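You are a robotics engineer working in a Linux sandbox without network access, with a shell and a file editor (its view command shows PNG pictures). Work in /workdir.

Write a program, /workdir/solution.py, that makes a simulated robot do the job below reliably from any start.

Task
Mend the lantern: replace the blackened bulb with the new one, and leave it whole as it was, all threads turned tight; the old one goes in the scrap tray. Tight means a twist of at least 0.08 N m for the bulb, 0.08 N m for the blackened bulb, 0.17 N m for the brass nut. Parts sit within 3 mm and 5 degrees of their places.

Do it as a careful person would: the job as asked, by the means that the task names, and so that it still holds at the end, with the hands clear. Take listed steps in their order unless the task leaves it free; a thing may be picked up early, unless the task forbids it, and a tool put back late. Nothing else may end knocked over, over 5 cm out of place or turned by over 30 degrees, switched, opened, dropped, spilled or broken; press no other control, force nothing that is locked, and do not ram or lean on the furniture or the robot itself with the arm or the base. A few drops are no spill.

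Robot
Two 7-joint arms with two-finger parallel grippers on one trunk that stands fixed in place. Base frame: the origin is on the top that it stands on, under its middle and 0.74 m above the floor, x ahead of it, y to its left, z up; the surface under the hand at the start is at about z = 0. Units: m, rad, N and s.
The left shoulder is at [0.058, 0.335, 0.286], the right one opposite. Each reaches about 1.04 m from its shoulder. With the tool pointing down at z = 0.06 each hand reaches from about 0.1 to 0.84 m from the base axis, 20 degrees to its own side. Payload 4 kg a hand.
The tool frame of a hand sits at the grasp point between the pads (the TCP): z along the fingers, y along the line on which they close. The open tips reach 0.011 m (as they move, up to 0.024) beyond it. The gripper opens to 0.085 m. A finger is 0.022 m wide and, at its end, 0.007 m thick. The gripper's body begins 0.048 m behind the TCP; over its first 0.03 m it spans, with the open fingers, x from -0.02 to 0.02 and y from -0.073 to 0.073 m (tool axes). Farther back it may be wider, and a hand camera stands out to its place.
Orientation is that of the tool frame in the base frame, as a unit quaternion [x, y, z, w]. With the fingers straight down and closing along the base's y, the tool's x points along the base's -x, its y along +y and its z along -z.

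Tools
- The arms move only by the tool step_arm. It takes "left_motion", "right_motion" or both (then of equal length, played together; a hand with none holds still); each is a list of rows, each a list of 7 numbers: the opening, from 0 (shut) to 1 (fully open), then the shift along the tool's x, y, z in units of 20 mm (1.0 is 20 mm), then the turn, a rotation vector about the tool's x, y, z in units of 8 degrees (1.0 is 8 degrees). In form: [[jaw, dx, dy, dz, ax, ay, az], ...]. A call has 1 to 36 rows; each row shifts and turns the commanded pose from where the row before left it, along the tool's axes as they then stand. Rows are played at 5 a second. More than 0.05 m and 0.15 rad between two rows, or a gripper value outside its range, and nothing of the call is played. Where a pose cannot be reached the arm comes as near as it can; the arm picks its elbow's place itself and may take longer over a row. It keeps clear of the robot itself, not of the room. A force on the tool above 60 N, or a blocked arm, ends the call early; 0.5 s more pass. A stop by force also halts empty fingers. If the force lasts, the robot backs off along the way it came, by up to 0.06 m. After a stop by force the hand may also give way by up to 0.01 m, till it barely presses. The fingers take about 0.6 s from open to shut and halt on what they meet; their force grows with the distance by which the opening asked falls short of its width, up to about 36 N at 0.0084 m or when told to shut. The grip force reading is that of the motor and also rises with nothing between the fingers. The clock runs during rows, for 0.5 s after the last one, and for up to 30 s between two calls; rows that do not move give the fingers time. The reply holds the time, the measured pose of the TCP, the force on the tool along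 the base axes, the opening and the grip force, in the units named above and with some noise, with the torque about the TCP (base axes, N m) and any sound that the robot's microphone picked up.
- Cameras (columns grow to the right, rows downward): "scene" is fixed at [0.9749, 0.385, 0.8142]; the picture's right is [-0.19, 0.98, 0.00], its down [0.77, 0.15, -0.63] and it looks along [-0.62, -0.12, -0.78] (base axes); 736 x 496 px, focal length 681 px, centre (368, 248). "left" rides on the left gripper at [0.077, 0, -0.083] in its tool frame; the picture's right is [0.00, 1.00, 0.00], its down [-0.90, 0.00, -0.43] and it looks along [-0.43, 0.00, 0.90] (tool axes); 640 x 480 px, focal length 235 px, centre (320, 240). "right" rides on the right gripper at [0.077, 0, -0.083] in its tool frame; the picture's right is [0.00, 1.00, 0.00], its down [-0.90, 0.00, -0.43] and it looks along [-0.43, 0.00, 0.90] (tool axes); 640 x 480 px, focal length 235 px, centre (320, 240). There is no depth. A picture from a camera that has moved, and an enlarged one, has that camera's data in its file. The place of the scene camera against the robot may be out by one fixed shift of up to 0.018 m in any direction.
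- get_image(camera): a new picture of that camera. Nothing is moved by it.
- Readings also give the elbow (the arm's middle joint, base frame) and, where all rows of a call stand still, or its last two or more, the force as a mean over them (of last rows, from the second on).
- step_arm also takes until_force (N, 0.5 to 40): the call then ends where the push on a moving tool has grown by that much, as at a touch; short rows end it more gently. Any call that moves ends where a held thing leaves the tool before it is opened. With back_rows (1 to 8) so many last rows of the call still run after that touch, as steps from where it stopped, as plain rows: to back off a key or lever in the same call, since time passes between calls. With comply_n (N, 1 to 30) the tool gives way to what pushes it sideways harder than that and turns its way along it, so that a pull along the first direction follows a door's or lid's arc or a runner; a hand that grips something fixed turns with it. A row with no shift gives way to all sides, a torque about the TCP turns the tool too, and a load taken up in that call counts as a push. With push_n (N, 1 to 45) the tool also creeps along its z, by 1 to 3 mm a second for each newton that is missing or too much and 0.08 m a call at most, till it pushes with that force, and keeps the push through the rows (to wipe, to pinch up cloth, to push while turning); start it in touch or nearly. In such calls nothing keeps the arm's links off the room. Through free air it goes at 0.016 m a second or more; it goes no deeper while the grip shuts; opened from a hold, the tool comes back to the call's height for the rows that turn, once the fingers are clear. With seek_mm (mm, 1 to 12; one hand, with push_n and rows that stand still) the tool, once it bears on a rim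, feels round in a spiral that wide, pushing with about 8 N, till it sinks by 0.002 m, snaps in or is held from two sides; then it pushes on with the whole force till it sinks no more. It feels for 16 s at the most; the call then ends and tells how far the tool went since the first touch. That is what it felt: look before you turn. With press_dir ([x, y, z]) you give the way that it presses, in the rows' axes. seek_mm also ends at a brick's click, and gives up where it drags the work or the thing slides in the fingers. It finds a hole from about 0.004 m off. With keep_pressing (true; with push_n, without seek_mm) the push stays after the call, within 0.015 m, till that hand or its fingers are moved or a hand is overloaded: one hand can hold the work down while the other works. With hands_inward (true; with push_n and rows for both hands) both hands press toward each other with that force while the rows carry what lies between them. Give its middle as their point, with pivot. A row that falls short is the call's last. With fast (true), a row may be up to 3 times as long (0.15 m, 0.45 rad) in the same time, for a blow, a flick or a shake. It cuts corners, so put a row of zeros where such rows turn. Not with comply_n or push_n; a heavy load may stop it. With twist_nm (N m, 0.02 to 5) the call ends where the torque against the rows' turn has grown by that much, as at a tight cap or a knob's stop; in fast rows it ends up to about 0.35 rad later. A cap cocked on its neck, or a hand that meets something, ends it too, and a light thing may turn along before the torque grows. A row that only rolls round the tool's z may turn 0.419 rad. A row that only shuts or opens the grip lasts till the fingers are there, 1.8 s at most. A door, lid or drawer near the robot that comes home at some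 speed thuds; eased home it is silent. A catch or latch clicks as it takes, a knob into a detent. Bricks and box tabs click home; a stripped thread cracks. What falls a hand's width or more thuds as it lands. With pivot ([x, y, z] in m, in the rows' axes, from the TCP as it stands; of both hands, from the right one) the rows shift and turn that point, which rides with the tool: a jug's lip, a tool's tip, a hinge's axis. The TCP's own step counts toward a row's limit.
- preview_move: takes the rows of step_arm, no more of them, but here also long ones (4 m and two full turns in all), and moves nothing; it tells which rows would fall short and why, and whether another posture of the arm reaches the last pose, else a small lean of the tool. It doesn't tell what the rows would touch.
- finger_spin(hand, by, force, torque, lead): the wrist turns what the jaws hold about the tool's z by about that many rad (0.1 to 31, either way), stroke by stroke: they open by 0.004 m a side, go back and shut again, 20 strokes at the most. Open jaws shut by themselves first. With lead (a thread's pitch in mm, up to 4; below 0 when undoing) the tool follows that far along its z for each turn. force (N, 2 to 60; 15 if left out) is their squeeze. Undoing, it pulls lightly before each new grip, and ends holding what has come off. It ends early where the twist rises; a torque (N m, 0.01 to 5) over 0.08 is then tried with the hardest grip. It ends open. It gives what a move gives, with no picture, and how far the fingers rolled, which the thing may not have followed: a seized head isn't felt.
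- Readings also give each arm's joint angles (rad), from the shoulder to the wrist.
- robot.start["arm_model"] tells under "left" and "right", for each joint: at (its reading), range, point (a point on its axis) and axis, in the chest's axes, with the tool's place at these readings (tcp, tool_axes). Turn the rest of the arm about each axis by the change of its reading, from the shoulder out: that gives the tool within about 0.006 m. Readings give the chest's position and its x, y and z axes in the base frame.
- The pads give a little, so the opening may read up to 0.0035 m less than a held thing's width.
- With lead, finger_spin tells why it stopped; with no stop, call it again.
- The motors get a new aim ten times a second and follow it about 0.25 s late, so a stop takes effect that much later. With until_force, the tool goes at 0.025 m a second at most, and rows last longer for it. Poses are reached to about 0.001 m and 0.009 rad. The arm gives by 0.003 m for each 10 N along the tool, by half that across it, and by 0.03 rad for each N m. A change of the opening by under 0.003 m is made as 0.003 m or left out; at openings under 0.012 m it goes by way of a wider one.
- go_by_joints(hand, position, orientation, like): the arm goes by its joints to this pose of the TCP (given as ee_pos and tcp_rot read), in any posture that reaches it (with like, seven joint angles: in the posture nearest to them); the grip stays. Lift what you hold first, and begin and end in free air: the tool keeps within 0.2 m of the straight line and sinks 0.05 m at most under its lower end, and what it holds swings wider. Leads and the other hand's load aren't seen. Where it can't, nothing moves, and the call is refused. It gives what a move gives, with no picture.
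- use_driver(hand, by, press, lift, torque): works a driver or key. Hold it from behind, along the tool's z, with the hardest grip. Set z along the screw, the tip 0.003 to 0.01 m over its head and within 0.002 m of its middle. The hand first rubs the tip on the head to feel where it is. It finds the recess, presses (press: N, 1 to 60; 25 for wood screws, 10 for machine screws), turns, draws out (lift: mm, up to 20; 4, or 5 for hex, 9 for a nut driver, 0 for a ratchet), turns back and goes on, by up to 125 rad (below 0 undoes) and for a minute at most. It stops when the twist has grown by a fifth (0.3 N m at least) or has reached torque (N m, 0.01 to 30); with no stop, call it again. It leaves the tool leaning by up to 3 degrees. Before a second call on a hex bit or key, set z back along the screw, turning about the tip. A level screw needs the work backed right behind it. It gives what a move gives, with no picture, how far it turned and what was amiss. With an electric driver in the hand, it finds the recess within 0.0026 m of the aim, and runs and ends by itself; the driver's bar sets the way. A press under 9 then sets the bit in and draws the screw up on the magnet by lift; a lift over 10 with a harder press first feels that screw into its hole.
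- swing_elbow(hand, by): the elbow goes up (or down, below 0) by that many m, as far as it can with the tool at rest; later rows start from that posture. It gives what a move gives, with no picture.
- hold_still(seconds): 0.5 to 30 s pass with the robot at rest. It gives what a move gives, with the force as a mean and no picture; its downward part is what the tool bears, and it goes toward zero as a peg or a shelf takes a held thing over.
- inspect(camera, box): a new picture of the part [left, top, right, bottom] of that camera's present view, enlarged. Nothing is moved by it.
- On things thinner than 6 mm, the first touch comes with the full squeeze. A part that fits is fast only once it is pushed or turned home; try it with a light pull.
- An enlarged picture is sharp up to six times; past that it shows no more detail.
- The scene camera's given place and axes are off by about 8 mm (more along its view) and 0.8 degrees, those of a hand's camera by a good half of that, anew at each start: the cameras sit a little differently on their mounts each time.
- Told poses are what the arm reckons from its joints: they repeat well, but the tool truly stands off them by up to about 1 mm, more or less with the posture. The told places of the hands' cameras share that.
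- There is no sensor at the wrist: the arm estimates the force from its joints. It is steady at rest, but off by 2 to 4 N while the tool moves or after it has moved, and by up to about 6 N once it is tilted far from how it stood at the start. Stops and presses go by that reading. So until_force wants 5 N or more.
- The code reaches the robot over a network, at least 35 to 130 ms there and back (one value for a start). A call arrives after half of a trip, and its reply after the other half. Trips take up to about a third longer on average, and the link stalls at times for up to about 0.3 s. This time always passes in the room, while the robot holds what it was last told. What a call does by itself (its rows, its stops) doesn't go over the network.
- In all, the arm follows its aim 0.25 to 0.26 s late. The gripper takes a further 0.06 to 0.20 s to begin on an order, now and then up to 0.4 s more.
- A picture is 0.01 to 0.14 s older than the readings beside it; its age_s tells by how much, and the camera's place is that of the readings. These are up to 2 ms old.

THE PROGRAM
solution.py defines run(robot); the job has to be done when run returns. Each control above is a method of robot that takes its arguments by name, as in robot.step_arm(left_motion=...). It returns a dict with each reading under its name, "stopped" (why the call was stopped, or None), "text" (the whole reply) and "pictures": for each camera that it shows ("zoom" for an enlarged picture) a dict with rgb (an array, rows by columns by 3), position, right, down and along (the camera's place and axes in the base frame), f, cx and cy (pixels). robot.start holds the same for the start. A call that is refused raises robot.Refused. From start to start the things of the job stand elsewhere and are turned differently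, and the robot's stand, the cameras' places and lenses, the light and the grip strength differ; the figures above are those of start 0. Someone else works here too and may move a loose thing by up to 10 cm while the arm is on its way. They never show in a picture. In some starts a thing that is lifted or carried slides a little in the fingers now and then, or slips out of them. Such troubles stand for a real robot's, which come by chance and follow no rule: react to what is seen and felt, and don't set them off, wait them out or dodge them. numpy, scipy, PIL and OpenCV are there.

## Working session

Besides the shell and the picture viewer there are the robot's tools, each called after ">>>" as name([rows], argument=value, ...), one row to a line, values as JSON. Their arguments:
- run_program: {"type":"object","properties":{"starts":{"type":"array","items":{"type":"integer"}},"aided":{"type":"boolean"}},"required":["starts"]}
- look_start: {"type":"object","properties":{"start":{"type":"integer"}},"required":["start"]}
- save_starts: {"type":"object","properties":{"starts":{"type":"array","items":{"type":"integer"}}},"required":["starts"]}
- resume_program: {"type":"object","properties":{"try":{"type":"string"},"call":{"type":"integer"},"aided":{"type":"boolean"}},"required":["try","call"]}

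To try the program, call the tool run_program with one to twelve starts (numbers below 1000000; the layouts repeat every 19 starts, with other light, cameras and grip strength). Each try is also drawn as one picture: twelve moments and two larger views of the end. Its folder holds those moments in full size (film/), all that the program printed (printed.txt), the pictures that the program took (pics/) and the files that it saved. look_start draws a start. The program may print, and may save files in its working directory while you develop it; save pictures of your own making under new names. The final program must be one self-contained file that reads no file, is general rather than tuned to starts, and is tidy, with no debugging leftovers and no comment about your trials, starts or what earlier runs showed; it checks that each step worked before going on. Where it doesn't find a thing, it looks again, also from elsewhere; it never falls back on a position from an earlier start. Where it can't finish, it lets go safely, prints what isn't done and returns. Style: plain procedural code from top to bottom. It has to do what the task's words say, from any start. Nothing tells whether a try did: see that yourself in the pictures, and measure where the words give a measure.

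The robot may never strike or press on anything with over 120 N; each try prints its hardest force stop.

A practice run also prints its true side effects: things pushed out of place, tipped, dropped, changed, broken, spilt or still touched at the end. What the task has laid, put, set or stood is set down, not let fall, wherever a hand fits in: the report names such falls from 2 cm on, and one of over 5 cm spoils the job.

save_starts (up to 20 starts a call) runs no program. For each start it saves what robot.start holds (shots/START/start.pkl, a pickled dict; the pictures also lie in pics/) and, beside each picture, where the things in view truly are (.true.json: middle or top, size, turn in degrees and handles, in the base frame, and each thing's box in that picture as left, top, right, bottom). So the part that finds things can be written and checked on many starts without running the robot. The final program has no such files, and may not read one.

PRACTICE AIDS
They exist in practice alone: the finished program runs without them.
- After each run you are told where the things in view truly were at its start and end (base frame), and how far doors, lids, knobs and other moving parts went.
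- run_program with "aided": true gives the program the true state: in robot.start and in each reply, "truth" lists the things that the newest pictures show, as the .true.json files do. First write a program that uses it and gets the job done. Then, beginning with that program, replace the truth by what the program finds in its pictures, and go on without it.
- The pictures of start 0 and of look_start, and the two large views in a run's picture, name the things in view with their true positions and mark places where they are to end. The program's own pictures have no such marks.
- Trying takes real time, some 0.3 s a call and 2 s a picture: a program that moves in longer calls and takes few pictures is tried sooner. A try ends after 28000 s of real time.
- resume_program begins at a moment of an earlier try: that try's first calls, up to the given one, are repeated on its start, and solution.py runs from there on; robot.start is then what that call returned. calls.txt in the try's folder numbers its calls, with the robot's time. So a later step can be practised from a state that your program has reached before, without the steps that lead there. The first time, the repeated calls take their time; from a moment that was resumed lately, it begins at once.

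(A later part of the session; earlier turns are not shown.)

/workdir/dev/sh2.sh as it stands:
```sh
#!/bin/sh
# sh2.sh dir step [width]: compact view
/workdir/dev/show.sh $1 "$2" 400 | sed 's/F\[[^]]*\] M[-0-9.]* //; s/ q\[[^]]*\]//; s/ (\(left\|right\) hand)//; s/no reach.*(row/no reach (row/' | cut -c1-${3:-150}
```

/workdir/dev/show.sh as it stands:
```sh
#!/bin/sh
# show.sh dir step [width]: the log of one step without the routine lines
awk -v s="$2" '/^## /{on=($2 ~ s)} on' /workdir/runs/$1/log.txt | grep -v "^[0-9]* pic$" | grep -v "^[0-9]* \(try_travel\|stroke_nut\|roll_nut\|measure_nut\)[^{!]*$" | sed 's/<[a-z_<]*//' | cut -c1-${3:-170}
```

```bash
cd /workdir; dev/show.sh 026_start45 "put_back_nut" 400 | sed 's/ (\(left\|right\) hand)//; s/hand\[/h[/' | cut -c1-190 | awk 'NR<25 || /measure_nut|tighten_nut r|RAISE/' | head -100
```

```text
## put_back_nut at call 330 t833
331 set_opening r t834 247.9 -389.6 242.9 y-136 l0 F[0 0 0] M-0.19 w31.9/0 e2
  = see_nut ([ 0.2564 -0.4614  0.0719], [ 0.2564 -0.4614  0.072 ], 0.01240)
  = see_nut ([ 0.2564 -0.4616  0.0722], [ 0.2565 -0.4616  0.0719], 0.01242)
341 close_in r t843 258.9 -465.7 105.3 y-62 l15 F[1 2 1] M-0.06 w31.9/0 e0
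342 close_in r t845 258.0 -466.0 86.2 y-62 l15 F[0 1 1] M-0.03 w31.5/0 e-2
343 set_opening r t846 258.0 -465.9 86.0 y-62 l15 F[0 1 2] M-0.03 w24.4/20 e-2 {nut1 [ 255 -461   64] y89 t0 h[-0.2 -0.4 22.7]}
344 carry_nut r t848 258.6 -466.0 108.6 y-62 l15 F[ 0  3 -1] M0.00 w24.4/19 e-3 {nut1 [ 256 -461   87] y89 t0 h[-0.2  0.  22.3]}
345 carry_nut r t849 293.9 -440.7 108.6 y-88 l15 F[0 0 1] M-0.01 w24.4/19 e-2 {nut1 [ 293 -435   87] y64 t0 h[-0.  -0.5 22.4]}
  = see_nut ([ 0.2928 -0.4362  0.0943], [ 0.2927 -0.4358  0.0952], 0.01229)
347 lower_into r t850 294.7 -441.0 109.5 y-88 l15 F[ 0  0 -1] M0.00 w24.4/20 e-2 {nut1 [ 294 -436   88] y64 t0 h[-0.8 -0.5 22.1]}
348 land r t851 294.6 -441.0 109.4 y-88 l15 F[ 0  0 -1] M0.00 w24.4/20 e-2 {nut1 [ 294 -435   88] y64 t0 h[ 0.2 -0.4 22.2]}
349 land r t852 295.8 -440.7 109.3 y-87 l15 F[ 0 -1  0] M0.00 w24.4/20 e-2 {nut1 [ 295 -435   87] y64 t0 h[-0.3 -0.5 23. ]}
350 land r t852 294.5 -440.0 109.8 y-88 l15 F[0 0 0] M-0.01 w24.4/20 e-2 {nut1 [ 294 -435   88] y64 t0 h[-0.8 -0.4 22.4]}
351 land r t853 294.8 -440.7 109.0 y-88 l15 F[1 0 0] M-0.03 w24.4/20 e-2 {nut1 [ 294 -435   87] y64 t0 h[-0.2 -0.6 22.7]}
352 feel_down r t856 294.6 -440.7 95.1 y-88 l15 F[1 1 0] M0.05 w24.4/18 e-3 !row 10: force {nut1 [ 294 -436   73] y62 t0 h[-1.2 -0.5 22.6]}
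353 set_opening r t857 294.7 -440.7 95.0 y-88 l15 F[1 1 1] M0.00 w31.5/0 e-2
355 stroke_nut r t868 296.2 -440.7 94.2 y-62 l15 F[1 1 0] M0.12 w31.9/0 e-5 {nut1 [ 294 -436   73] y-19 t0 h[-0.5  0.2 21.8]}
357 stroke_nut r t878 296.8 -440.2 95.5 y-62 l15 F[0 1 1] M0.07 w31.9/0 e-4 {nut1 [ 294 -436   73] y-109 t0 h[-1.  -0.5 23. ]}
359 stroke_nut r t889 295.6 -440.5 94.2 y-63 l15 F[1 1 0] M-0.05 w31.9/0 e-5 {nut1 [ 294 -436   72] y168 t0 h[-1.2  0.6 22.7]}
  = see_nut ([ 0.2934 -0.4364  0.0803], [ 0.2934 -0.4361  0.0812], 0.01230)
  = measure_nut 0.00529
363 stroke_nut r t902 296.3 -440.9 93.5 y-62 l15 F[1 1 0] M-0.05 w31.9/0 e-5 {nut1 [ 294 -436   72] y77 t0 h[-0.4  0.2 22.2]}
365 stroke_nut r t913 296.7 -440.1 94.0 y-63 l15 F[0 2 0] M-0.04 w31.5/0 e-5 {nut1 [ 294 -436   72] y-6 t0 h[-1.  -0.5 22.5]}
  = measure_nut 0.00444
  = measure_nut -0.00020
388 tighten_nut r t982 296.0 -440.3 88.7 y-62 l15 F[1 0 0] M0.03 w31.9/0 e-5
390 tighten_nut r t986 294.6 -440.4 88.8 y-86 l15 F[1 0 0] M-0.07 w23.9/30 e-3 !row 6: the torque grew by the amount asked {nut1 [ 294 -436   67] y59 t0 h[-1.4 -0.3 22.2]}
392 tighten_nut r t988 296.3 -440.2 88.2 y-62 l15 F[0 2 0] M0.04 w31.9/0 e-5
394 tighten_nut r t992 294.7 -441.0 88.3 y-87 l15 F[4 1 1] M0.29 w23.9/29 e-4 {nut1 [ 294 -436   67] y58 t0 h[-0.6 -0.6 21.9]}
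396 tighten_nut r t994 295.7 -441.1 88.5 y-63 l15 F[0 1 0] M0.00 w31.9/0 e-5
398 tighten_nut r t998 294.6 -441.5 88.3 y-87 l15 F[ 7  3 -1] M0.26 w23.9/30 e-4
400 tighten_nut r t1001 293.7 -440.8 88.2 y-63 l15 F[0 0 0] M0.13 w31.9/0 e-6
402 tighten_nut r t1004 294.6 -440.9 88.1 y-87 l15 F[9 6 2] M0.23 w23.5/30 e-5
404 tighten_nut r t1007 293.4 -441.7 88.0 y-63 l15 F[2 1 0] M-0.02 w32.3/1 e-6
406 tighten_nut r t1010 294.5 -441.5 88.1 y-87 l15 F[12  6  2] M0.13 w23.5/28 e-5
408 tighten_nut r t1013 293.5 -442.0 88.0 y-63 l15 F[4 0 1] M-0.07 w32.3/2 e-7
410 tighten_nut r t1017 294.6 -440.6 88.4 y-87 l15 F[13  8  0] M0.20 w23.5/31 e-6
412 tighten_nut r t1019 293.7 -443.3 88.6 y-63 l15 F[7 2 2] M-0.10 w32.8/4 e-7
414 tighten_nut r t1023 294.7 -440.3 88.5 y-87 l15 F[18 11  2] M0.14 w23.5/30 e-6 {nut1 [ 294 -436   67] y56 t0 h[-1.4 -0.5 21.9]}
416 tighten_nut r t1026 293.2 -442.7 88.1 y-63 l15 F[8 1 1] M-0.06 w33.2/4 e-8
418 tighten_nut r t1029 294.4 -439.4 88.4 y-87 l15 F[20 12 -1] M0.07 w23.9/29 e-6
420 tighten_nut r t1032 294.0 -444.3 87.6 y-63 l15 F[10  2  0] M-0.10 w33.6/6 e-8
422 tighten_nut r t1035 294.2 -439.5 88.0 y-87 l15 F[26 13  0] M0.10 w23.9/31 e-7
424 tighten_nut r t1038 293.4 -444.0 88.4 y-64 l15 F[14  2  1] M-0.21 w34.0/6 e-9
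426 tighten_nut r t1041 294.5 -439.7 89.0 y-87 l15 F[28 13  1] M-0.01 w23.9/30 e-7
428 tighten_nut r t1044 292.5 -443.4 88.0 y-64 l15 F[17  4 -1] M-0.15 w34.4/9 e-9
430 tighten_nut r t1047 294.3 -438.9 88.5 y-87 l15 F[32 16  1] M0.08 w23.9/31 e-8
432 tighten_nut r t1051 292.9 -445.2 87.8 y-63 l15 F[20  5  2] M-0.18 w35.3/10 e-10
434 tighten_nut r t1054 294.4 -439.4 88.5 y-87 l15 F[38 17  1] M0.14 w23.5/29 e-8
436 tighten_nut r t1057 292.5 -444.2 88.3 y-63 l15 F[23  6  1] M-0.29 w35.3/12 e-10
438 tighten_nut r t1060 294.2 -438.8 88.8 y-86 l15 F[41 20  3] M0.02 w23.5/31 e-9
440 tighten_nut r t1063 293.6 -445.2 88.0 y-63 l15 F[19  3  2] M-0.18 w34.4/10 e-11
442 tighten_nut r t1066 294.5 -439.0 88.1 y-87 l15 F[33 15  1] M0.03 w23.9/30 e-8
444 tighten_nut r t1070 292.9 -444.7 87.3 y-63 l15 F[21  3 -2] M-0.14 w35.3/10 e-10
446 tighten_nut r t1073 294.4 -438.9 87.9 y-86 l16 F[38 18  1] M0.04 w23.5/30 e-9
448 tighten_nut r t1076 292.7 -445.0 87.7 y-64 l15 F[25  4 -2] M-0.30 w35.7/12 e-11
450 tighten_nut r t1079 294.4 -438.8 88.3 y-87 l15 F[43 19  0] M0.03 w23.5/30 e-9
452 tighten_nut r t1086 292.6 -443.9 88.4 y-63 l15 F[17  3 -1] M-0.20 w34.9/8 e-11
454 tighten_nut r t1089 294.5 -439.2 88.9 y-87 l15 F[32 14  2] M0.10 w23.9/29 e-9
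456 tighten_nut r t1093 293.2 -445.5 87.5 y-63 l14 F[20  4  2] M-0.22 w35.3/10 e-11
458 tighten_nut r t1096 294.4 -439.4 88.1 y-87 l15 F[38 16  0] M-0.10 w23.9/30 e-9
460 tighten_nut r t1100 292.4 -443.8 87.9 y-63 l15 F[24  6  1] M-0.22 w35.3/11 e-11
462 tighten_nut r t1103 294.4 -438.6 88.7 y-87 l15 F[42 19  3] M0.05 w23.5/29 e-9
464 tighten_nut r t1110 292.7 -443.8 87.7 y-64 l15 F[16  3  2] M-0.15 w34.9/7 e-11
466 tighten_nut r t1113 294.4 -439.3 88.2 y-87 l15 F[31 16  2] M0.10 w23.9/30 e-9
468 tighten_nut r t1116 292.7 -444.3 87.7 y-64 l14 F[20  3 -1] M-0.10 w35.3/10 e-11
470 tighten_nut r t1120 294.4 -439.4 88.3 y-86 l15 F[37 17  2] M0.19 w23.9/28 e-10
472 tighten_nut r t1123 293.3 -445.8 87.8 y-64 l15 F[25  5 -2] M-0.22 w35.3/12 e-11
474 tighten_nut r t1126 294.3 -439.2 88.6 y-87 l15 F[42 19 -1] M0.00 w23.5/31 e-10
476 tighten_nut r t1133 292.8 -444.0 87.9 y-63 l15 F[17  3 -1] M-0.13 w35.3/8 e-12
478 tighten_nut r t1137 294.6 -438.9 88.4 y-87 l15 F[32 16  2] M0.11 w23.9/29 e-10
480 tighten_nut r t1140 292.9 -444.8 87.6 y-64 l15 F[21  4 -1] M-0.26 w35.3/10 e-11
482 tighten_nut r t1143 294.4 -439.0 88.6 y-87 l15 F[34 16  1] M0.00 w23.9/29 e-10
484 tighten_nut r t1147 292.8 -444.9 87.5 y-63 l15 F[24  5  0] M-0.23 w35.3/12 e-12
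486 tighten_nut r t1150 294.3 -439.1 88.5 y-87 l15 F[40 19  0] M-0.12 w23.9/30 e-10
488 tighten_nut r t1157 293.0 -443.9 87.7 y-63 l15 F[17  4  1] M-0.16 w34.9/8 e-12
490 tighten_nut r t1160 294.3 -439.0 88.4 y-87 l16 F[32 16  0] M0.08 w23.9/30 e-11
492 tighten_nut r t1164 292.6 -444.0 88.2 y-63 l15 F[21  4  0] M-0.18 w35.3/10 e-12
494 tighten_nut r t1167 294.5 -439.3 88.6 y-87 l15 F[34 18  2] M0.01 w23.9/30 e-11
496 tighten_nut r t1170 293.1 -444.9 88.3 y-63 l15 F[23  6  2] M-0.24 w35.3/12 e-13
498 tighten_nut r t1174 294.4 -439.5 88.7 y-87 l15 F[38 16  3] M-0.07 w23.9/31 e-11
500 tighten_nut r t1181 292.5 -443.6 87.1 y-63 l15 F[16  4  2] M-0.15 w34.9/8 e-13
502 tighten_nut r t1184 294.6 -439.0 88.2 y-87 l15 F[32 16  0] M0.09 w23.9/29 e-12
504 tighten_nut r t1187 293.2 -444.6 87.9 y-64 l15 F[20  4 -2] M-0.17 w35.3/10 e-14
506 tighten_nut r t1190 294.3 -439.6 88.3 y-87 l15 F[37 18  1] M-0.02 w23.9/30 e-12
508 tighten_nut r t1193 293.0 -443.4 88.3 y-63 l15 F[13  2  2] M-0.19 w34.0/6 e-14
510 tighten_nut r t1196 294.6 -439.7 88.6 y-87 l15 F[26 14  3] M0.00 w23.9/30 e-12
512 tighten_nut r t1199 292.9 -443.8 88.1 y-63 l15 F[17  4  0] M0.00 w34.4/8 e-14
514 tighten_nut r t1202 294.6 -439.4 88.5 y-87 l15 F[30 15  2] M0.04 w23.9/29 e-13
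516 tighten_nut r t1206 293.0 -444.8 87.3 y-63 l15 F[20  4 -1] M-0.29 w35.3/9 e-15
518 tighten_nut r t1209 294.1 -438.8 87.7 y-87 l15 F[38 19  0] M0.05 w23.5/30 e-13
520 tighten_nut r t1212 293.2 -444.0 88.8 y-63 l15 F[15  3 -2] M-0.17 w34.0/7 e-15
522 tighten_nut r t1215 294.6 -439.8 88.8 y-87 l15 F[28 15  2] M0.15 w23.9/28 e-13 {nut1 [ 294 -436   67] y55 t0 h[-2.  -0.5 22. ]}
524 tighten_nut r t1218 293.0 -444.6 88.4 y-64 l15 F[18  3  1] M-0.27 w34.9/9 e-15
526 tighten_nut r t1221 294.5 -439.4 88.7 y-87 l15 F[32 15  1] M-0.01 w23.9/31 e-13 {nut1 [ 294 -436   67] y55 t0 h[-2.4 -0.4 21.8]}
528 tighten_nut r t1224 292.4 -444.2 87.9 y-63 l15 F[22  4  2] M-0.20 w35.7/10 e-15
530 tighten_nut r t1227 294.6 -439.2 88.3 y-87 l15 F[35 18  3] M0.09 w23.9/31 e-14 {nut1 [ 294 -436   67] y55 t0 h[-2.4 -0.5 21.4]}
532 tighten_nut r t1231 292.6 -444.1 87.3 y-63 l15 F[24  5 -1] M-0.16 w35.3/12 e-16
534 tighten_nut r t1234 294.5 -439.1 88.1 y-87 l15 F[42 20  0] M-0.03 w23.9/32 e-14 {nut1 [ 294 -436   67] y55 t0 h[-2.4 -0.4 21.2]}
```

```bash
cd /workdir; dev/sh2.sh 026_start70 "put_back_cage" 200 | grep -v "^[0-9]* land r" | awk '/feel_down/{n++; if(n%6!=1) next} {print}' | cut -c1-185 | head -130
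```

```text
## put_back_cage at call 336 t816
337 set_opening r t817 248.0 -388.2 178.2 y163 l0 w50.4/0 e-0
  = find_cage ([ 0.4943 -0.7704  0.0015], -3.93530)
347 close_in r t827 494.4 -770.4 166.5 y135 l0 w50.4/0 e4
348 close_in r t829 494.3 -770.4 137.3 y135 l0 w50.4/0 e4
349 set_opening r t830 494.2 -770.3 137.0 y134 l0 w21.9/32 e4
350 put_back_cage r t832 494.2 -771.0 157.5 y134 l0 w21.9/32 e5 {cage [ 494 -771   84] y-135 t0 hand[-0.5 -0.  73.5]}
  = cage_in_hand ([-0.0005 -0.0008  0.1354], 0.00413)
353 try_travel r t833 494.0 -770.4 171.4 y134 l0 w21.9/32 e4 {cage [ 494 -771   99] y-135 t0 hand[ 0.   0.3 72.4]}
354 try_travel r t837 248.0 -389.5 322.7 y-135 l0 w21.9/32 e4 {cage [ 248 -390  250] y-45 t0 hand[-0.4  0.4 72.7]}
355 try_travel r t838 249.0 -389.5 317.8 y-135 l0 w21.9/32 e4 {cage [ 249 -390  245] y-45 t0 hand[-0.5  0.4 72.8]}
356 lower_into r t842 248.6 -388.4 216.4 y-136 l0 w21.9/32 e2 {cage [ 248 -388  144] y-45 t0 hand[-0.3 -0.6 72.4]}
361 feel_down r t848 249.3 -388.4 208.6 y-135 l0 w21.9/32 e1 !row 6: force {cage [ 249 -389  136] y-45 t1 hand[-0.7  0.4 72.6]} {nut1 [ 233 -432   64] y165 t1}
389 feel_down r t884 248.9 -390.7 207.3 y-135 l0 w21.9/32 e1 !row 10: force {cage [ 246 -392  135] y-44 t3 hand[-3.2 -0.9 72.3]} {nut1 [ 235 -432   64] y165 t3}
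415 feel_down r t918 248.5 -391.7 207.2 y-135 l0 w21.9/31 e1 !row 10: force {cage [ 247 -393  135] y-45 t3 hand[-2.  -0.6 72.2]} {nut1 [ 235 -432   64] y166 t2}
416 set_aside r t920 248.6 -392.0 225.4 y-135 l0 w21.9/32 e1 {globe [ 247 -389  103] y-49 t0} {cage [ 247 -393  153] y-45 t2 hand[-1.8 -0.9 72.4]} {nut1 [ 235 -432   64] y166 t0}
417 set_aside r t922 248.1 -391.5 307.4 y-135 l0 w21.9/31 e2 {cage [ 246 -393  235] y-45 t2 hand[-2.5 -0.9 72.4]}
419 try_travel r t922 248.4 -392.7 322.1 y-135 l0 w21.9/32 e2 {cage [ 247 -393  250] y-45 t2 hand[-1.2 -1.2 72.1]}
420 try_travel r t926 496.3 -767.6 170.3 y135 l0 w21.9/31 e7 {cage [ 495 -766   98] y-134 t2 hand[-1.8 -0.5 72.3]}
422 set_opening r t932 496.5 -766.5 137.5 y135 l0 w50.7/0 e7 {cage [ 495 -764   64] y-134 t0 hand[-2.5 -1.  73.5]}
423 leave r t933 495.4 -766.5 188.1 y135 l0 w50.7/0 e7
  RAISE put_back_cage Misfit('a part does not go into its seat') ['wrapped', 'put_back_cage', 'lower_into']
424 _run_code r t934 495.7 -766.3 187.7 y135 l0 w50.4/0 e7
## put_back_cage at call 424 t934
425 set_opening r t935 495.7 -766.3 187.7 y135 l0 w50.4/0 e7
  = find_cage ([ 0.495  -0.7633  0.0015], -3.91697)
434 close_in r t940 494.9 -763.1 167.2 y135 l0 w50.4/0 e7
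435 close_in r t942 495.4 -763.1 136.9 y135 l0 w50.4/0 e7
436 set_opening r t943 495.3 -762.9 136.8 y135 l0 w21.9/32 e6 {cage [ 495 -763   64] y-134 t0 hand[-0.7  0.4 72.8]}
437 put_back_cage r t945 495.3 -763.3 157.2 y135 l0 w21.9/32 e7 {cage [ 496 -763   84] y-134 t0 hand[-0.3 -0.6 73.2]}
  = cage_in_hand ([-0.0004 -0.0001  0.1353], -0.00026)
440 try_travel r t946 495.9 -763.7 172.0 y135 l0 w21.9/32 e6 {cage [ 496 -764   99] y-134 t0 hand[-0.3  0.2 73. ]}
441 try_travel r t950 247.2 -389.0 324.2 y-135 l0 w21.9/32 e2 {cage [ 247 -389  251] y-45 t0 hand[-0.2 -0.  73.2]}
442 try_travel r t952 248.0 -389.3 319.0 y-135 l0 w21.9/32 e2 {cage [ 248 -390  246] y-45 t1 hand[-0.2  0.9 73. ]}
443 lower_into r t956 248.0 -387.9 216.0 y-135 l0 w21.9/32 e0 {cage [ 248 -388  143] y-45 t0 hand[-0.3  0.3 73. ]}
465 feel_down r t985 249.9 -389.3 207.8 y-135 l0 w21.9/32 e0 !row 10: force {cage [ 249 -391  135] y-45 t2 hand[-2.   0.2 72.8]}
489 feel_down r t1018 251.4 -387.5 207.0 y-135 l0 w21.9/32 e-0 !row 11: force {cage [ 250 -390  134] y-45 t3 hand[-3.1  0.8 73. ]} {nut1 [ 236 -432   64] y166 t1}
500 set_aside r t1033 247.4 -391.6 224.9 y-135 l0 w21.9/32 e-0 {cage [ 246 -393  152] y-45 t2 hand[-2.3  0.  72.9]} {nut1 [ 236 -432   64] y165 t0}
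501 set_aside r t1035 246.8 -391.0 307.5 y-135 l0 w21.9/32 e-0 {cage [ 246 -393  235] y-45 t2 hand[-2.3  0.9 72.5]}
503 try_travel r t1036 247.5 -390.8 322.4 y-135 l0 w21.9/32 e-0 {cage [ 247 -392  250] y-45 t2 hand[-1.5  0.5 72.4]}
504 try_travel r t1040 497.1 -767.9 172.6 y135 l0 w21.9/32 e11 {cage [ 495 -767  100] y-134 t3 hand[-1.8  0.9 72.6]}
506 set_opening r t1047 496.7 -768.3 137.1 y135 l0 w49.5/0 e11 {cage [ 493 -766   64] y-134 t0 hand[-3.9  1.  73.1]}
507 leave r t1048 496.6 -767.5 187.9 y135 l0 w49.5/0 e11
  RAISE put_back_cage Misfit('a part does not go into its seat') ['wrapped', 'put_back_cage', 'lower_into']
508 _run_code r t1049 496.9 -767.4 187.4 y135 l0 w49.5/0 e11
## put_back_cage at call 508 t1049
509 set_opening r t1050 496.9 -767.4 187.4 y135 l0 w49.5/0 e11
  = find_cage ([ 0.4931 -0.7654  0.0015], -3.91831)
518 close_in r t1056 492.4 -764.8 166.3 y136 l0 w49.5/0 e11
519 close_in r t1057 492.8 -765.1 137.6 y136 l0 w49.5/0 e11
520 set_opening r t1058 492.8 -765.3 137.4 y136 l0 w21.9/31 e11
521 put_back_cage r t1060 492.9 -765.1 158.4 y136 l0 w21.9/32 e11 {cage [ 494 -766   85] y-134 t0 hand[ 1.6 -0.2 73.4]}
522 pic {cage [ 494 -766   84] y-134 t0 hand[ 1.6 -0.2 74.4]}
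  = cage_in_hand ([ 0.0016 -0.0003  0.136 ], -0.00388)
524 try_travel r t1061 492.8 -765.4 170.7 y136 l0 w21.9/31 e10 {cage [ 493 -766   97] y-134 t0 hand[ 1.   0.1 73.7]}
525 try_travel r t1065 247.7 -388.8 320.9 y-135 l0 w21.9/31 e-0 {cage [ 249 -388  247] y-45 t0 hand[ 1.2  0.2 73.9]}
526 try_travel r t1066 247.3 -390.1 319.1 y-135 l0 w21.9/31 e-0 {cage [ 248 -389  246] y-45 t0 hand[ 1.6  0.  73.1]}
527 lower_into r t1071 246.3 -390.1 216.7 y-135 l0 w21.9/31 e-1 {cage [ 247 -390  143] y-45 t0 hand[ 0.6 -0.  73.7]}
537 feel_down r t1084 246.0 -391.1 208.6 y-134 l0 w21.9/31 e-1 !row 10: force {cage [ 246 -391  135] y-45 t2 hand[ 0.5  0.1 73.6]} {nut1 [ 236 -432   64] y166 t1}
559 feel_down r t1116 245.1 -391.5 208.5 y-135 l1 w21.9/31 e-1 !row 10: force {globe [ 247 -390  103] y-45 t0} {cage [ 244 -392  135] y-45 t3 hand[-1.8 -0.4 73.5]} {nut1 [ 236 -432   64
575 set_aside r t1138 246.3 -392.6 227.1 y-135 l0 w21.9/32 e-1 {cage [ 246 -393  154] y-45 t2 hand[-0.6 -0.1 73.1]} {nut1 [ 236 -432   64] y166 t0}
576 set_aside r t1140 246.4 -392.1 307.0 y-135 l0 w21.9/32 e-2 {cage [ 246 -393  234] y-45 t2 hand[-1.   0.2 73. ]}
578 try_travel r t1141 246.4 -392.3 322.1 y-135 l0 w21.9/31 e-2 {cage [ 246 -393  249] y-45 t2 hand[-0.9  0.  73.1]}
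579 try_travel r t1145 496.2 -768.9 170.4 y135 l0 w21.9/31 e14 {cage [ 495 -769   97] y-135 t2 hand[-0.9  1.1 73.4]}
581 set_opening r t1150 495.3 -768.9 138.8 y135 l0 w49.5/0 e14 {cage [ 494 -768   64] y-135 t0 hand[-1.6  0.3 74.8]}
582 leave r t1151 495.1 -768.2 189.0 y135 l0 w49.5/0 e14
  RAISE put_back_cage Misfit('a part does not go into its seat') ['wrapped', 'put_back_cage', 'lower_into']
583 _run_code r t1153 495.4 -768.2 188.7 y135 l0 w49.5/0 e14
## put_back_cage at call 583 t1153
584 set_opening r t1154 495.4 -768.2 188.7 y135 l0 w49.5/0 e14
  = find_cage ([ 0.4942 -0.7674  0.0015], -3.92979)
593 close_in r t1159 493.8 -767.0 166.6 y134 l0 w49.5/0 e14
594 close_in r t1160 494.3 -767.5 137.1 y135 l0 w49.5/0 e14
595 set_opening r t1162 494.3 -767.5 137.2 y135 l0 w21.9/32 e14
596 put_back_cage r t1163 494.4 -768.3 157.4 y135 l0 w21.9/32 e13 {cage [ 494 -768   84] y-135 t0 hand[-0.4  0.  73.4]}
  = cage_in_hand ([ 0.0004 -0.0003  0.1357], -0.00329)
599 try_travel r t1164 493.8 -767.7 170.9 y135 l0 w21.9/32 e14 {cage [ 494 -768   98] y-135 t0 hand[ 0.7  0.1 72.9]}
600 try_travel r t1168 247.3 -388.3 320.2 y-135 l0 w20.7/28 e-2 {cage [ 248 -388  236] y-40 t0 hand[ 0.6  0.1 84.2]}
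601 try_travel r t1169 248.2 -389.9 319.0 y-135 l0 w20.7/28 e-2 {cage [ 249 -390  235] y-41 t0 hand[ 0.2  0.1 84. ]}
602 lower_into r t1174 247.7 -388.1 219.6 y-135 l0 w20.7/28 e-1 !row 3: force {cage [ 247 -389  136] y-40 t1 hand[-0.9  0.1 83.6]}
603 set_aside r t1176 247.3 -388.7 237.7 y-135 l0 w20.7/28 e-2 {cage [ 247 -389  154] y-40 t1 hand[-0.2  0.4 83.7]}
604 set_aside r t1178 247.0 -388.7 307.0 y-135 l0 w20.7/29 e-2 {cage [ 246 -389  223] y-40 t1 hand[-0.7 -0.1 84. ]}
606 try_travel r t1178 246.8 -388.7 322.1 y-135 l0 w20.7/28 e-2 {cage [ 246 -389  238] y-40 t1 hand[-0.8  0.  84.1]}
607 try_travel r t1182 496.0 -769.3 172.5 y135 l0 w20.7/28 e14 {cage [ 495 -769   88] y-130 t1 hand[-0.9  0.1 84.5]}
608 feel_down r t1186 496.0 -768.8 148.5 y135 l0 w20.7/28 e14 !row 16: force {cage [ 495 -769   64] y-130 t0 hand[-0.5  0.6 84.5]}
609 set_opening r t1187 496.0 -768.8 148.4 y135 l0 w50.1/0 e14
610 leave r t1188 496.2 -769.0 198.5 y135 l0 w50.1/0 e14
  RAISE put_back_cage Misfit('a part catches on the way to its seat') ['wrapped', 'put_back_cage', 'lower_into']
611 _run_code r t1189 496.3 -769.0 198.2 y135 l0 w50.1/0 e14
## put_back_cage at call 611 t1189
612 set_opening r t1190 496.4 -769.0 198.2 y135 l0 w50.1/0 e14
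  = find_cage ([ 0.4949 -0.7681  0.0015], -3.84635)
621 close_in r t1195 494.8 -767.9 166.8 y140 l0 w50.1/0 e13
622 close_in r t1197 494.3 -767.9 136.1 y140 l0 w50.1/0 e12
623 set_opening r t1198 494.4 -767.9 136.5 y139 l0 w21.9/31 e13
624 put_back_cage r t1200 494.8 -768.4 156.9 y139 l0 w21.9/30 e13 {cage [ 496 -769   84] y-130 t0 hand[ 1.3 -0.3 72.9]}
  = cage_in_hand ([ 0.0016 -0.0001  0.1351], 0.00465)
627 try_travel r t1201 494.4 -768.4 172.2 y139 l0 w21.9/31 e13 {cage [ 495 -769  100] y-130 t0 hand[ 0.8  0.1 72.2]}
628 try_travel r t1202 476.0 -693.0 201.6 y152 l0 w12.0/0 e9 !row 4: the held thing left the tool {cage [ 462 -758   64] y-101 t0}
629 set_opening r t1203 476.5 -692.9 201.8 y152 l0 w50.1/0 e9 {cage [ 462 -758   64] y-100 t0}
630 leave r t1204 475.3 -692.9 251.3 y152 l0 w50.1/0 e9
  RAISE put_back_cage Slipped('the right hand lost what it held') ['put_back_cage', 'travel_to_any', 'try_travel', 'follow']
631 _run_code r t1206 475.5 -693.2 251.0 y152 l0 w50.1/0 e9
## put_back_cage at call 631 t1206
632 set_opening r t1207 475.5 -693.1 251.1 y152 l0 w50.1/0 e9
  = find_cage ([ 0.4618 -0.758   0.0015], -3.32706)
649 close_in r t1218 461.1 -758.2 166.9 y169 l0 w50.1/0 e6
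650 close_in r t1220 462.4 -757.8 136.4 y169 l0 w50.1/0 e6
651 set_opening r t1221 462.2 -757.8 136.6 y169 l0 w21.9/31 e7
652 put_back_cage r t1222 462.3 -758.0 157.2 y169 l0 w21.9/31 e6 {cage [ 462 -758   85] y-100 t0 hand[ 0.1 -0.3 72.2]}
  = cage_in_hand ([ 0.0009 -0.0008  0.1352], -0.00281)
655 try_travel r t1224 461.6 -758.4 198.0 y169 l1 w21.9/31 e6 {cage [ 461 -758  125] y-101 t0 hand[-0.1 -0.6 73. ]}
656 try_travel r t1228 247.3 -389.7 321.7 y-135 l0 w21.9/31 e1 {cage [ 247 -389  249] y-45 t1 hand[-0.1 -1.  72.7]}
657 try_travel r t1229 247.3 -390.5 318.3 y-135 l0 w21.9/32 e1 {cage [ 247 -390  246] y-45 t1 hand[ 0.  -0.6 72.3]}
658 lower_into r t1233 247.2 -389.9 214.7 y-135 l0 w21.9/31 e-0 {cage [ 247 -390  142] y-45 t1 hand[-0.3 -0.1 72.7]}
687 feel_down r t1269 247.7 -388.6 206.7 y-135 l0 w21.9/31 e-0 !row 10: force {cage [ 246 -391  134] y-45 t3 hand[-2.6  0.5 72.7]} {nut1 [ 236 -434   64] y166 t2}
715 feel_down r t1305 245.3 -389.5 206.5 y-135 l0 w21.9/30 e-1 !row 10: force {cage [ 244 -391  135] y-44 t2 hand[-1.8  0.4 71.5]} {nut1 [ 236 -434   64] y166 t1}
721 set_aside r t1313 246.5 -392.0 224.8 y-135 l0 w21.9/31 e-1 {cage [ 246 -394  153] y-45 t2 hand[-1.5  0.9 71.8]}
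722 set_aside r t1315 246.8 -392.5 307.3 y-135 l0 w21.9/30 e-1 {cage [ 246 -394  236] y-45 t2 hand[-1.4  0.3 71.3]}
724 try_travel r t1316 246.5 -392.5 322.5 y-135 l0 w21.9/30 e-1 {cage [ 246 -394  251] y-45 t2 hand[-1.2  0.5 71.5]}
725 try_travel r t1319 497.1 -767.4 170.2 y135 l0 w21.9/30 e12 {cage [ 496 -766   99] y-132 t2 hand[-1.4 -0.1 71.2]}
727 set_opening r t1325 497.2 -767.4 136.6 y135 l0 w50.4/0 e12 {cage [ 495 -765   64] y-132 t0 hand[-2.9  0.  72.6]}
728 leave r t1326 496.2 -767.8 186.1 y135 l0 w50.4/0 e12
  RAISE put_back_cage Misfit('a part does not go into its seat') ['wrapped', 'put_back_cage', 'lower_into']
729 _run_code r t1327 497.1 -767.4 186.3 y135 l0 w50.4/0 e12
## put_back_cage at call 729 t1327
730 set_opening r t1328 497.1 -767.4 186.3 y135 l0 w50.4/0 e12
  = find_cage ([ 0.4948 -0.7652  0.0015], -3.87036)
739 close_in r t1334 494.6 -765.0 166.9 y139 l0 w50.4/0 e11
740 close_in r t1336 495.2 -765.5 136.4 y138 l0 w50.4/0 e11
```

```bash
cd /workdir; grep -n "{nut1" runs/026_start70/log.txt | awk -F: '$1>170 && $1<380' | cut -d: -f2- | sed 's/ q\[[^]]*\]//' | cut -c1-260 | head -20; dev/sh2.sh 026_start70 "scrap_old_bulb|fit_new_bulb" 210 | head -90
```

```text
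166 stroke_nut<undo_nut<take_off_nut r t347 294.2 -440.9 92.6 y-87 l15 F[0 1 0] M0.15 w32.1/0 e-11 {nut1 [ 294 -436   72] y19 t0 hand[-0.6  0.1 21.2]}
168 stroke_nut<undo_nut<take_off_nut r t358 295.1 -440.0 93.9 y-87 l15 F[-1  1  0] M-0.03 w32.4/0 e-12 {nut1 [ 294 -436   72] y115 t0 hand[-1.8 -1.  22.2]}
170 stroke_nut<undo_nut<take_off_nut r t370 294.9 -440.7 92.4 y-88 l15 F[-1  0  1] M0.04 w32.1/0 e-11 {nut1 [ 294 -436   73] y-152 t0 hand[-0.4 -0.6 20. ]}
172 stroke_nut<undo_nut<take_off_nut r t381 294.1 -441.3 93.5 y-87 l15 F[-1  0  1] M-0.12 w32.1/0 e-11 {nut1 [ 294 -436   73] y-62 t0 hand[-0.2  0.  21.2]}
174 stroke_nut<undo_nut<take_off_nut r t391 294.4 -440.7 93.0 y-87 l15 F[-1  0 -1] M-0.09 w32.1/0 e-11 {nut1 [ 294 -435   73] y33 t0 hand[ 0.4 -0.  20.8]}
176 stroke_nut<undo_nut<take_off_nut r t402 295.4 -439.9 93.4 y-87 l15 F[-2  0  0] M0.12 w32.4/0 e-11 {nut1 [ 294 -435   73] y119 t0 hand[-0.5 -1.2 21. ]}
178 stroke_nut<undo_nut<take_off_nut r t406 294.5 -441.1 93.0 y-87 l15 F[-2  1  1] M0.13 w31.5/0 e-12 {nut1 [ 294 -436   73] y145 t0 hand[-0.2 -0.2 20.6]}
182 set_opening<grip<grip_nut r t409 294.8 -440.3 94.1 y-87 l15 F[-3  0  2] M0.26 w24.9/21 e-12 {nut1 [ 295 -436   73] y144 t0 hand[-1.4  0.3 21.5]}
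183 lifts_off<undo_nut r t410 295.4 -440.8 99.4 y-87 l15 F[-1  1  0] M0.04 w24.9/22 e-12 {nut1 [ 295 -436   78] y144 t0 hand[-1.  -0.3 21.9]}
184 carry_nut<park_nut<take_off_nut r t411 295.4 -440.6 107.9 y-87 l15 F[-1  0 -1] M0.07 w24.9/22 e-11 {nut1 [ 295 -436   87] y144 t0 hand[-1.1 -0.3 21.4]}
185 carry_nut<park_nut<take_off_nut r t412 258.4 -466.1 109.0 y-63 l15 F[-2  1  0] M0.02 w24.9/21 e-12 {nut1 [ 256 -462   88] y169 t1 hand[-0.9 -0.1 21.5]}
186 feel_down<park_nut<take_off_nut r t416 258.5 -465.6 85.2 y-63 l15 F[-1  0  2] M0.12 w24.9/22 e-13 !row 15 (right hand): force {nut1 [ 256 -462   64] y169 t0 hand[-1.3 -0.4 21.6]}
227 close_in<grip_bulb_in_socket<spin_bulb r t478 247.6 -388.4 128.9 y163 l0 F[-1  1  1] M0.05 w50.4/0 e-5 {nut1 [ 233 -432   64] y165 t0 hand[-1.1 45.9 65. ]}
361 feel_down<land<lower_into r t848 249.3 -388.4 208.6 y-135 l0 F[ 0 -1  2] M0.13 w21.9/32 e1 !row 6 (right hand): force {cage [ 249 -389  136] y-45 t1 hand[-0.7  0.4 72.6]} {nut1 [ 233 -432   64] y165 t1}
362 land<lower_into<put_back_cage r t849 248.1 -388.3 223.5 y-135 l0 F[ 0  0 -1] M-0.06 w21.9/32 e2 {cage [ 247 -389  151] y-45 t1 hand[-0.9  0.  72.5]} {nut1 [ 233 -432   64] y165 t0}
366 feel_down<land<lower_into r t854 250.0 -387.8 208.2 y-135 l0 F[0 0 2] M-0.01 w21.9/32 e1 !row 10 (right hand): force {cage [ 250 -388  136] y-45 t1 hand[-0.5  0.2 72.2]} {nut1 [ 234 -432   64] y165 t0}
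369 feel_down<land<lower_into r t859 248.7 -389.9 207.8 y-135 l0 F[-1 -1  1] M-0.01 w21.9/32 e1 !row 11 (right hand): force {cage [ 247 -391  135] y-45 t2 hand[-1.6 -0.2 72.8]} {nut1 [ 234 -432   64] y165 t1}
370 land<lower_into<put_back_cage r t860 247.6 -389.6 222.9 y-135 l0 F[ 0  0 -1] M-0.03 w21.9/32 e2 {cage [ 246 -391  150] y-45 t2 hand[-1.8  0.2 72.9]} {nut1 [ 234 -432   64] y165 t0}
374 feel_down<land<lower_into r t865 249.0 -388.0 206.9 y-135 l1 F[-1  2  0] M0.09 w21.9/32 e1 !row 10 (right hand): force {cage [ 248 -390  135] y-45 t3 hand[-1.6  0.3 71.9]} {nut1 [ 234 -432   64] y165 t1}
375 land<lower_into<put_back_cage r t867 248.8 -387.6 223.0 y-135 l1 F[ 0  1 -2] M0.05 w21.9/32 e2 {cage [ 247 -390  150] y-45 t3 hand[-2.5  0.  73. ]} {nut1 [ 234 -432   64] y165 t0}
## scrap_old_bulb at call 220 t468
221 set_opening r t469 140.2 -40.1 122.2 y-106 l0 w50.4/0 e-25
226 close_in r t475 248.3 -388.5 169.4 y163 l0 w50.4/0 e1
227 close_in r t478 247.6 -388.4 128.9 y163 l0 w50.4/0 e-5 {nut1 [ 233 -432   64] y165 t0 hand[-1.1 45.9 65. ]}
228 set_opening r t479 247.5 -388.7 129.1 y163 l0 w32.1/17 e-5
229 spin_bulb r t526 247.6 -388.7 135.6 y54 l0 w47.7/0 e-90 !fingers rolled: -10.681|strokes: 4 {old [ 247 -389  104] y-153 t0 hand[ 0.6  0.5 31.6]}
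230 spin_bulb r t578 246.6 -389.2 146.7 y74 l0 w32.1/35 e-105 !fingers rolled: -9.774|strokes: 4|stopped: it has come off its thread and is still held {old [ 247 -389  114] y47 t1 hand[-0.3 -0.2 32.7]}
  = spin_bulb 0.07570
231 set_opening r t579 246.6 -389.2 146.6 y74 l0 w32.1/21 e-105
232 unscrew_old_bulb r t581 246.6 -389.2 172.3 y74 l0 w32.1/21 e-105 {old [ 247 -389  140] y47 t1 hand[-0.3 -0.2 32.3]}
233 keep_elbow_up r t582 247.0 -389.7 171.8 y74 l0 w32.1/21 e-100 !right hand out of reach, approached as far as the arm can: row 1 {old [ 247 -389  139] y47 t1 hand[-0.7  0.3 32.8]}
234 no reach (row 2: joint 6, 7 at its end (1 is at the shoulder); short by 0.015 m and 0.0 rad; another posture of the arm reaches the last pose)
236 try_travel r t583 246.9 -389.5 192.3 y74 l0 w32.1/21 e-102 {old [ 247 -389  160] y47 t1 hand[-0.4  0.2 32.3]}
237 try_travel r t591 400.4 -496.9 200.4 y154 l0 w32.1/21 e-20 {old [ 400 -497  164] y127 t1 hand[-0.4 -0.  36.4]}
240 try_travel r t595 481.9 -529.6 114.4 y-180 l48 w32.1/21 e-25 {old [ 455 -529   91] y143 t47 hand[-0.5 -0.4 35.7]}
241 try_travel r t595 482.4 -529.9 85.8 y-180 l48 w32.1/21 e-25 {old [ 455 -530   62] y143 t47 hand[-0.7  0.  36.3]}
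242 lay_in_tray r t598 482.3 -530.6 59.8 y-180 l48 w32.1/21 e-25 !row 11: force {old [ 455 -531   36] y143 t49 hand[-0.6  0.3 36.2]}
243 set_opening r t599 482.3 -530.5 59.7 y-180 l48 w45.9/0 e-25 {old [ 468 -527   21] y89 t91 hand[19.2 -3.6 36.5]}
244 lay_in_tray r t600 482.4 -530.3 120.8 y-180 l48 w45.9/0 e-24
## fit_new_bulb at call 247 t604
248 set_opening r t604 400.0 -496.7 199.4 y154 l0 w45.9/0 e-12
  = find_bulb ([ 0.2972 -0.5807  0.0165], 1.11701)
259 close_in r t613 290.7 -585.5 72.7 y65 l19 w45.9/0 e-11
260 close_in r t616 290.9 -586.5 32.3 y65 l19 w45.9/0 e-13
261 set_opening r t617 290.9 -586.5 32.4 y66 l19 w32.4/18 e-13 {bulb [ 292 -593   16] y-20 t91 hand[ 9.6 -0.3 14.9]}
  = pick_new_bulb ([0.0472 0.     0.004 ], [-0.966   0.      0.2585])
262 stand_new_bulb r t619 291.1 -586.1 52.2 y66 l19 w32.4/18 e-12 {bulb [ 292 -593   37] y-34 t88 hand[ 9.7 -0.6 13.6]}
264 try_travel r t620 291.3 -586.7 91.5 y66 l19 w32.4/18 e-10 {bulb [ 292 -593   76] y-34 t88 hand[ 9.2 -0.  14. ]}
265 try_travel r t623 656.1 -584.0 101.0 y68 l19 w32.4/18 e-8 {bulb [ 657 -590   85] y-32 t88 hand[ 9.2  0.2 14.4]}
266 try_travel r t624 654.6 -585.5 68.3 y69 l19 w32.4/18 e-8 {bulb [ 656 -592   52] y-33 t88 hand[ 9.6 -0.3 14.7]}
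267 feel_down r t628 655.3 -585.4 32.7 y69 l19 w32.4/19 e-8 !row 20: force {bulb [ 656 -592   17] y-32 t88 hand[ 9.8  0.1 13.9]}
268 set_opening r t630 655.3 -585.4 32.6 y69 l19 w45.9/0 e-8 {bulb [ 656 -590   16] y-16 t91 hand[ 8.2  1.1 15.1]}
269 lay_new_bulb r t630 654.7 -585.2 82.3 y69 l19 w45.9/0 e-7
  RAISE fit_new_bulb Misfit('the new bulb has to be laid where it is easier to take') ['wrapped', 'fit_new_bulb', 'stand_new_bulb']
270 _run_code r t632 655.2 -585.2 82.5 y69 l19 w45.9/0 e-7
## fit_new_bulb at call 270 t632
271 set_opening r t633 655.2 -585.2 82.5 y69 l19 w45.9/0 e-7
  = find_bulb ([ 0.6613 -0.5779  0.0165], 1.18682)
283 close_in r t645 663.6 -574.5 69.6 y-112 l30 w45.9/0 e-20
284 close_in r t648 662.4 -573.9 29.3 y-112 l30 w45.9/0 e-19
285 set_opening r t649 662.3 -573.9 29.4 y-112 l30 w32.4/21 e-19 {bulb [ 656 -590   16] y-17 t91 hand[-8.3  0.2 20.2]}
  = pick_new_bulb ([-0.0426  0.      0.0394], [ 0.866  -0.     -0.5001])
286 stand_new_bulb r t650 662.5 -574.0 49.8 y-112 l30 w32.4/20 e-19 {bulb [ 656 -590   37] y-18 t91 hand[-8.6  0.  19.7]}
288 try_travel r t651 662.3 -574.2 67.9 y-112 l30 w32.4/20 e-21 {bulb [ 656 -590   55] y-18 t91 hand[-8.3  0.1 19.7]}
289 try_travel r t655 249.6 -401.6 184.2 y-77 l60 w32.4/21 e-51 {bulb [ 247 -389  167] y-68 t1 hand[-8.5  0.3 19.7]}
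290 try_travel r t656 251.0 -401.7 171.1 y-77 l60 w32.4/20 e-51 {bulb [ 248 -389  153] y-68 t1 hand[-9.1 -0.1 20.4]}
291 lower_into r t657 251.1 -401.2 153.4 y-77 l60 w32.4/20 e-51 {bulb [ 248 -389  136] y-68 t1 hand[-8.7 -0.3 19.6]}
292 land r t658 251.2 -401.3 153.7 y-77 l60 w32.4/20 e-51
293 land r t659 249.4 -400.9 153.6 y-77 l60 w32.4/20 e-51 {bulb [ 247 -388  136] y-68 t1 hand[-8.6  0.2 20.2]}
294 land r t659 251.3 -401.2 153.0 y-77 l60 w32.4/21 e-51 {bulb [ 248 -388  136] y-68 t1 hand[-8.  -0.2 20.2]}
295 land r t660 250.2 -401.8 154.3 y-77 l60 w32.4/20 e-51 {bulb [ 247 -389  137] y-68 t1 hand[-8.3 -0.3 20.1]}
296 feel_down r t664 250.3 -401.4 126.2 y-77 l60 w32.4/20 e-51 !row 17: force {bulb [ 247 -389  108] y-68 t0 hand[-9.3 -0.5 20.2]}
297 set_opening r t665 250.3 -401.4 126.2 y-77 l60 w46.5/0 e-51
298 stand_new_bulb r t666 250.1 -401.6 196.6 y-77 l59 w46.5/0 e-50
299 set_opening r t668 250.1 -401.5 196.3 y-77 l60 w50.4/0 e-50
300 keep_elbow_up r t670 250.1 -401.5 196.4 y-77 l60 w50.4/0 e-14 !right hand out of reach, approached as far as the arm can: row 1
305 close_in r t676 248.3 -389.2 181.1 y163 l0 w50.4/0 e3
306 close_in r t678 246.9 -388.2 140.8 y163 l0 w50.4/0 e-3
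307 set_opening r t680 246.8 -388.7 141.0 y163 l0 w32.4/20 e-3
308 spin_bulb r t728 247.5 -388.5 134.8 y91 l0 w47.7/0 e-1 !fingers rolled: 10.681|strokes: 5 {bulb [ 247 -389  102] y40 t0 hand[ 0.6  0.7 32.8]}
309 spin_bulb r t779 247.7 -388.9 130.4 y155 l1 w47.7/0 e-1 !fingers rolled: 7.889|strokes: 5|stopped: the twist at the wrist rose to the torque asked for {bulb [ 247 -389   98] y-65 t0 hand[-1.1  0.3 32.4]}
  = spin_bulb 0.05940
310 set_opening r t781 247.6 -388.9 130.4 y155 l1 w50.7/0 e-1
311 fit_new_bulb r t782 247.4 -388.5 180.7 y155 l1 w50.7/0 e-1
```

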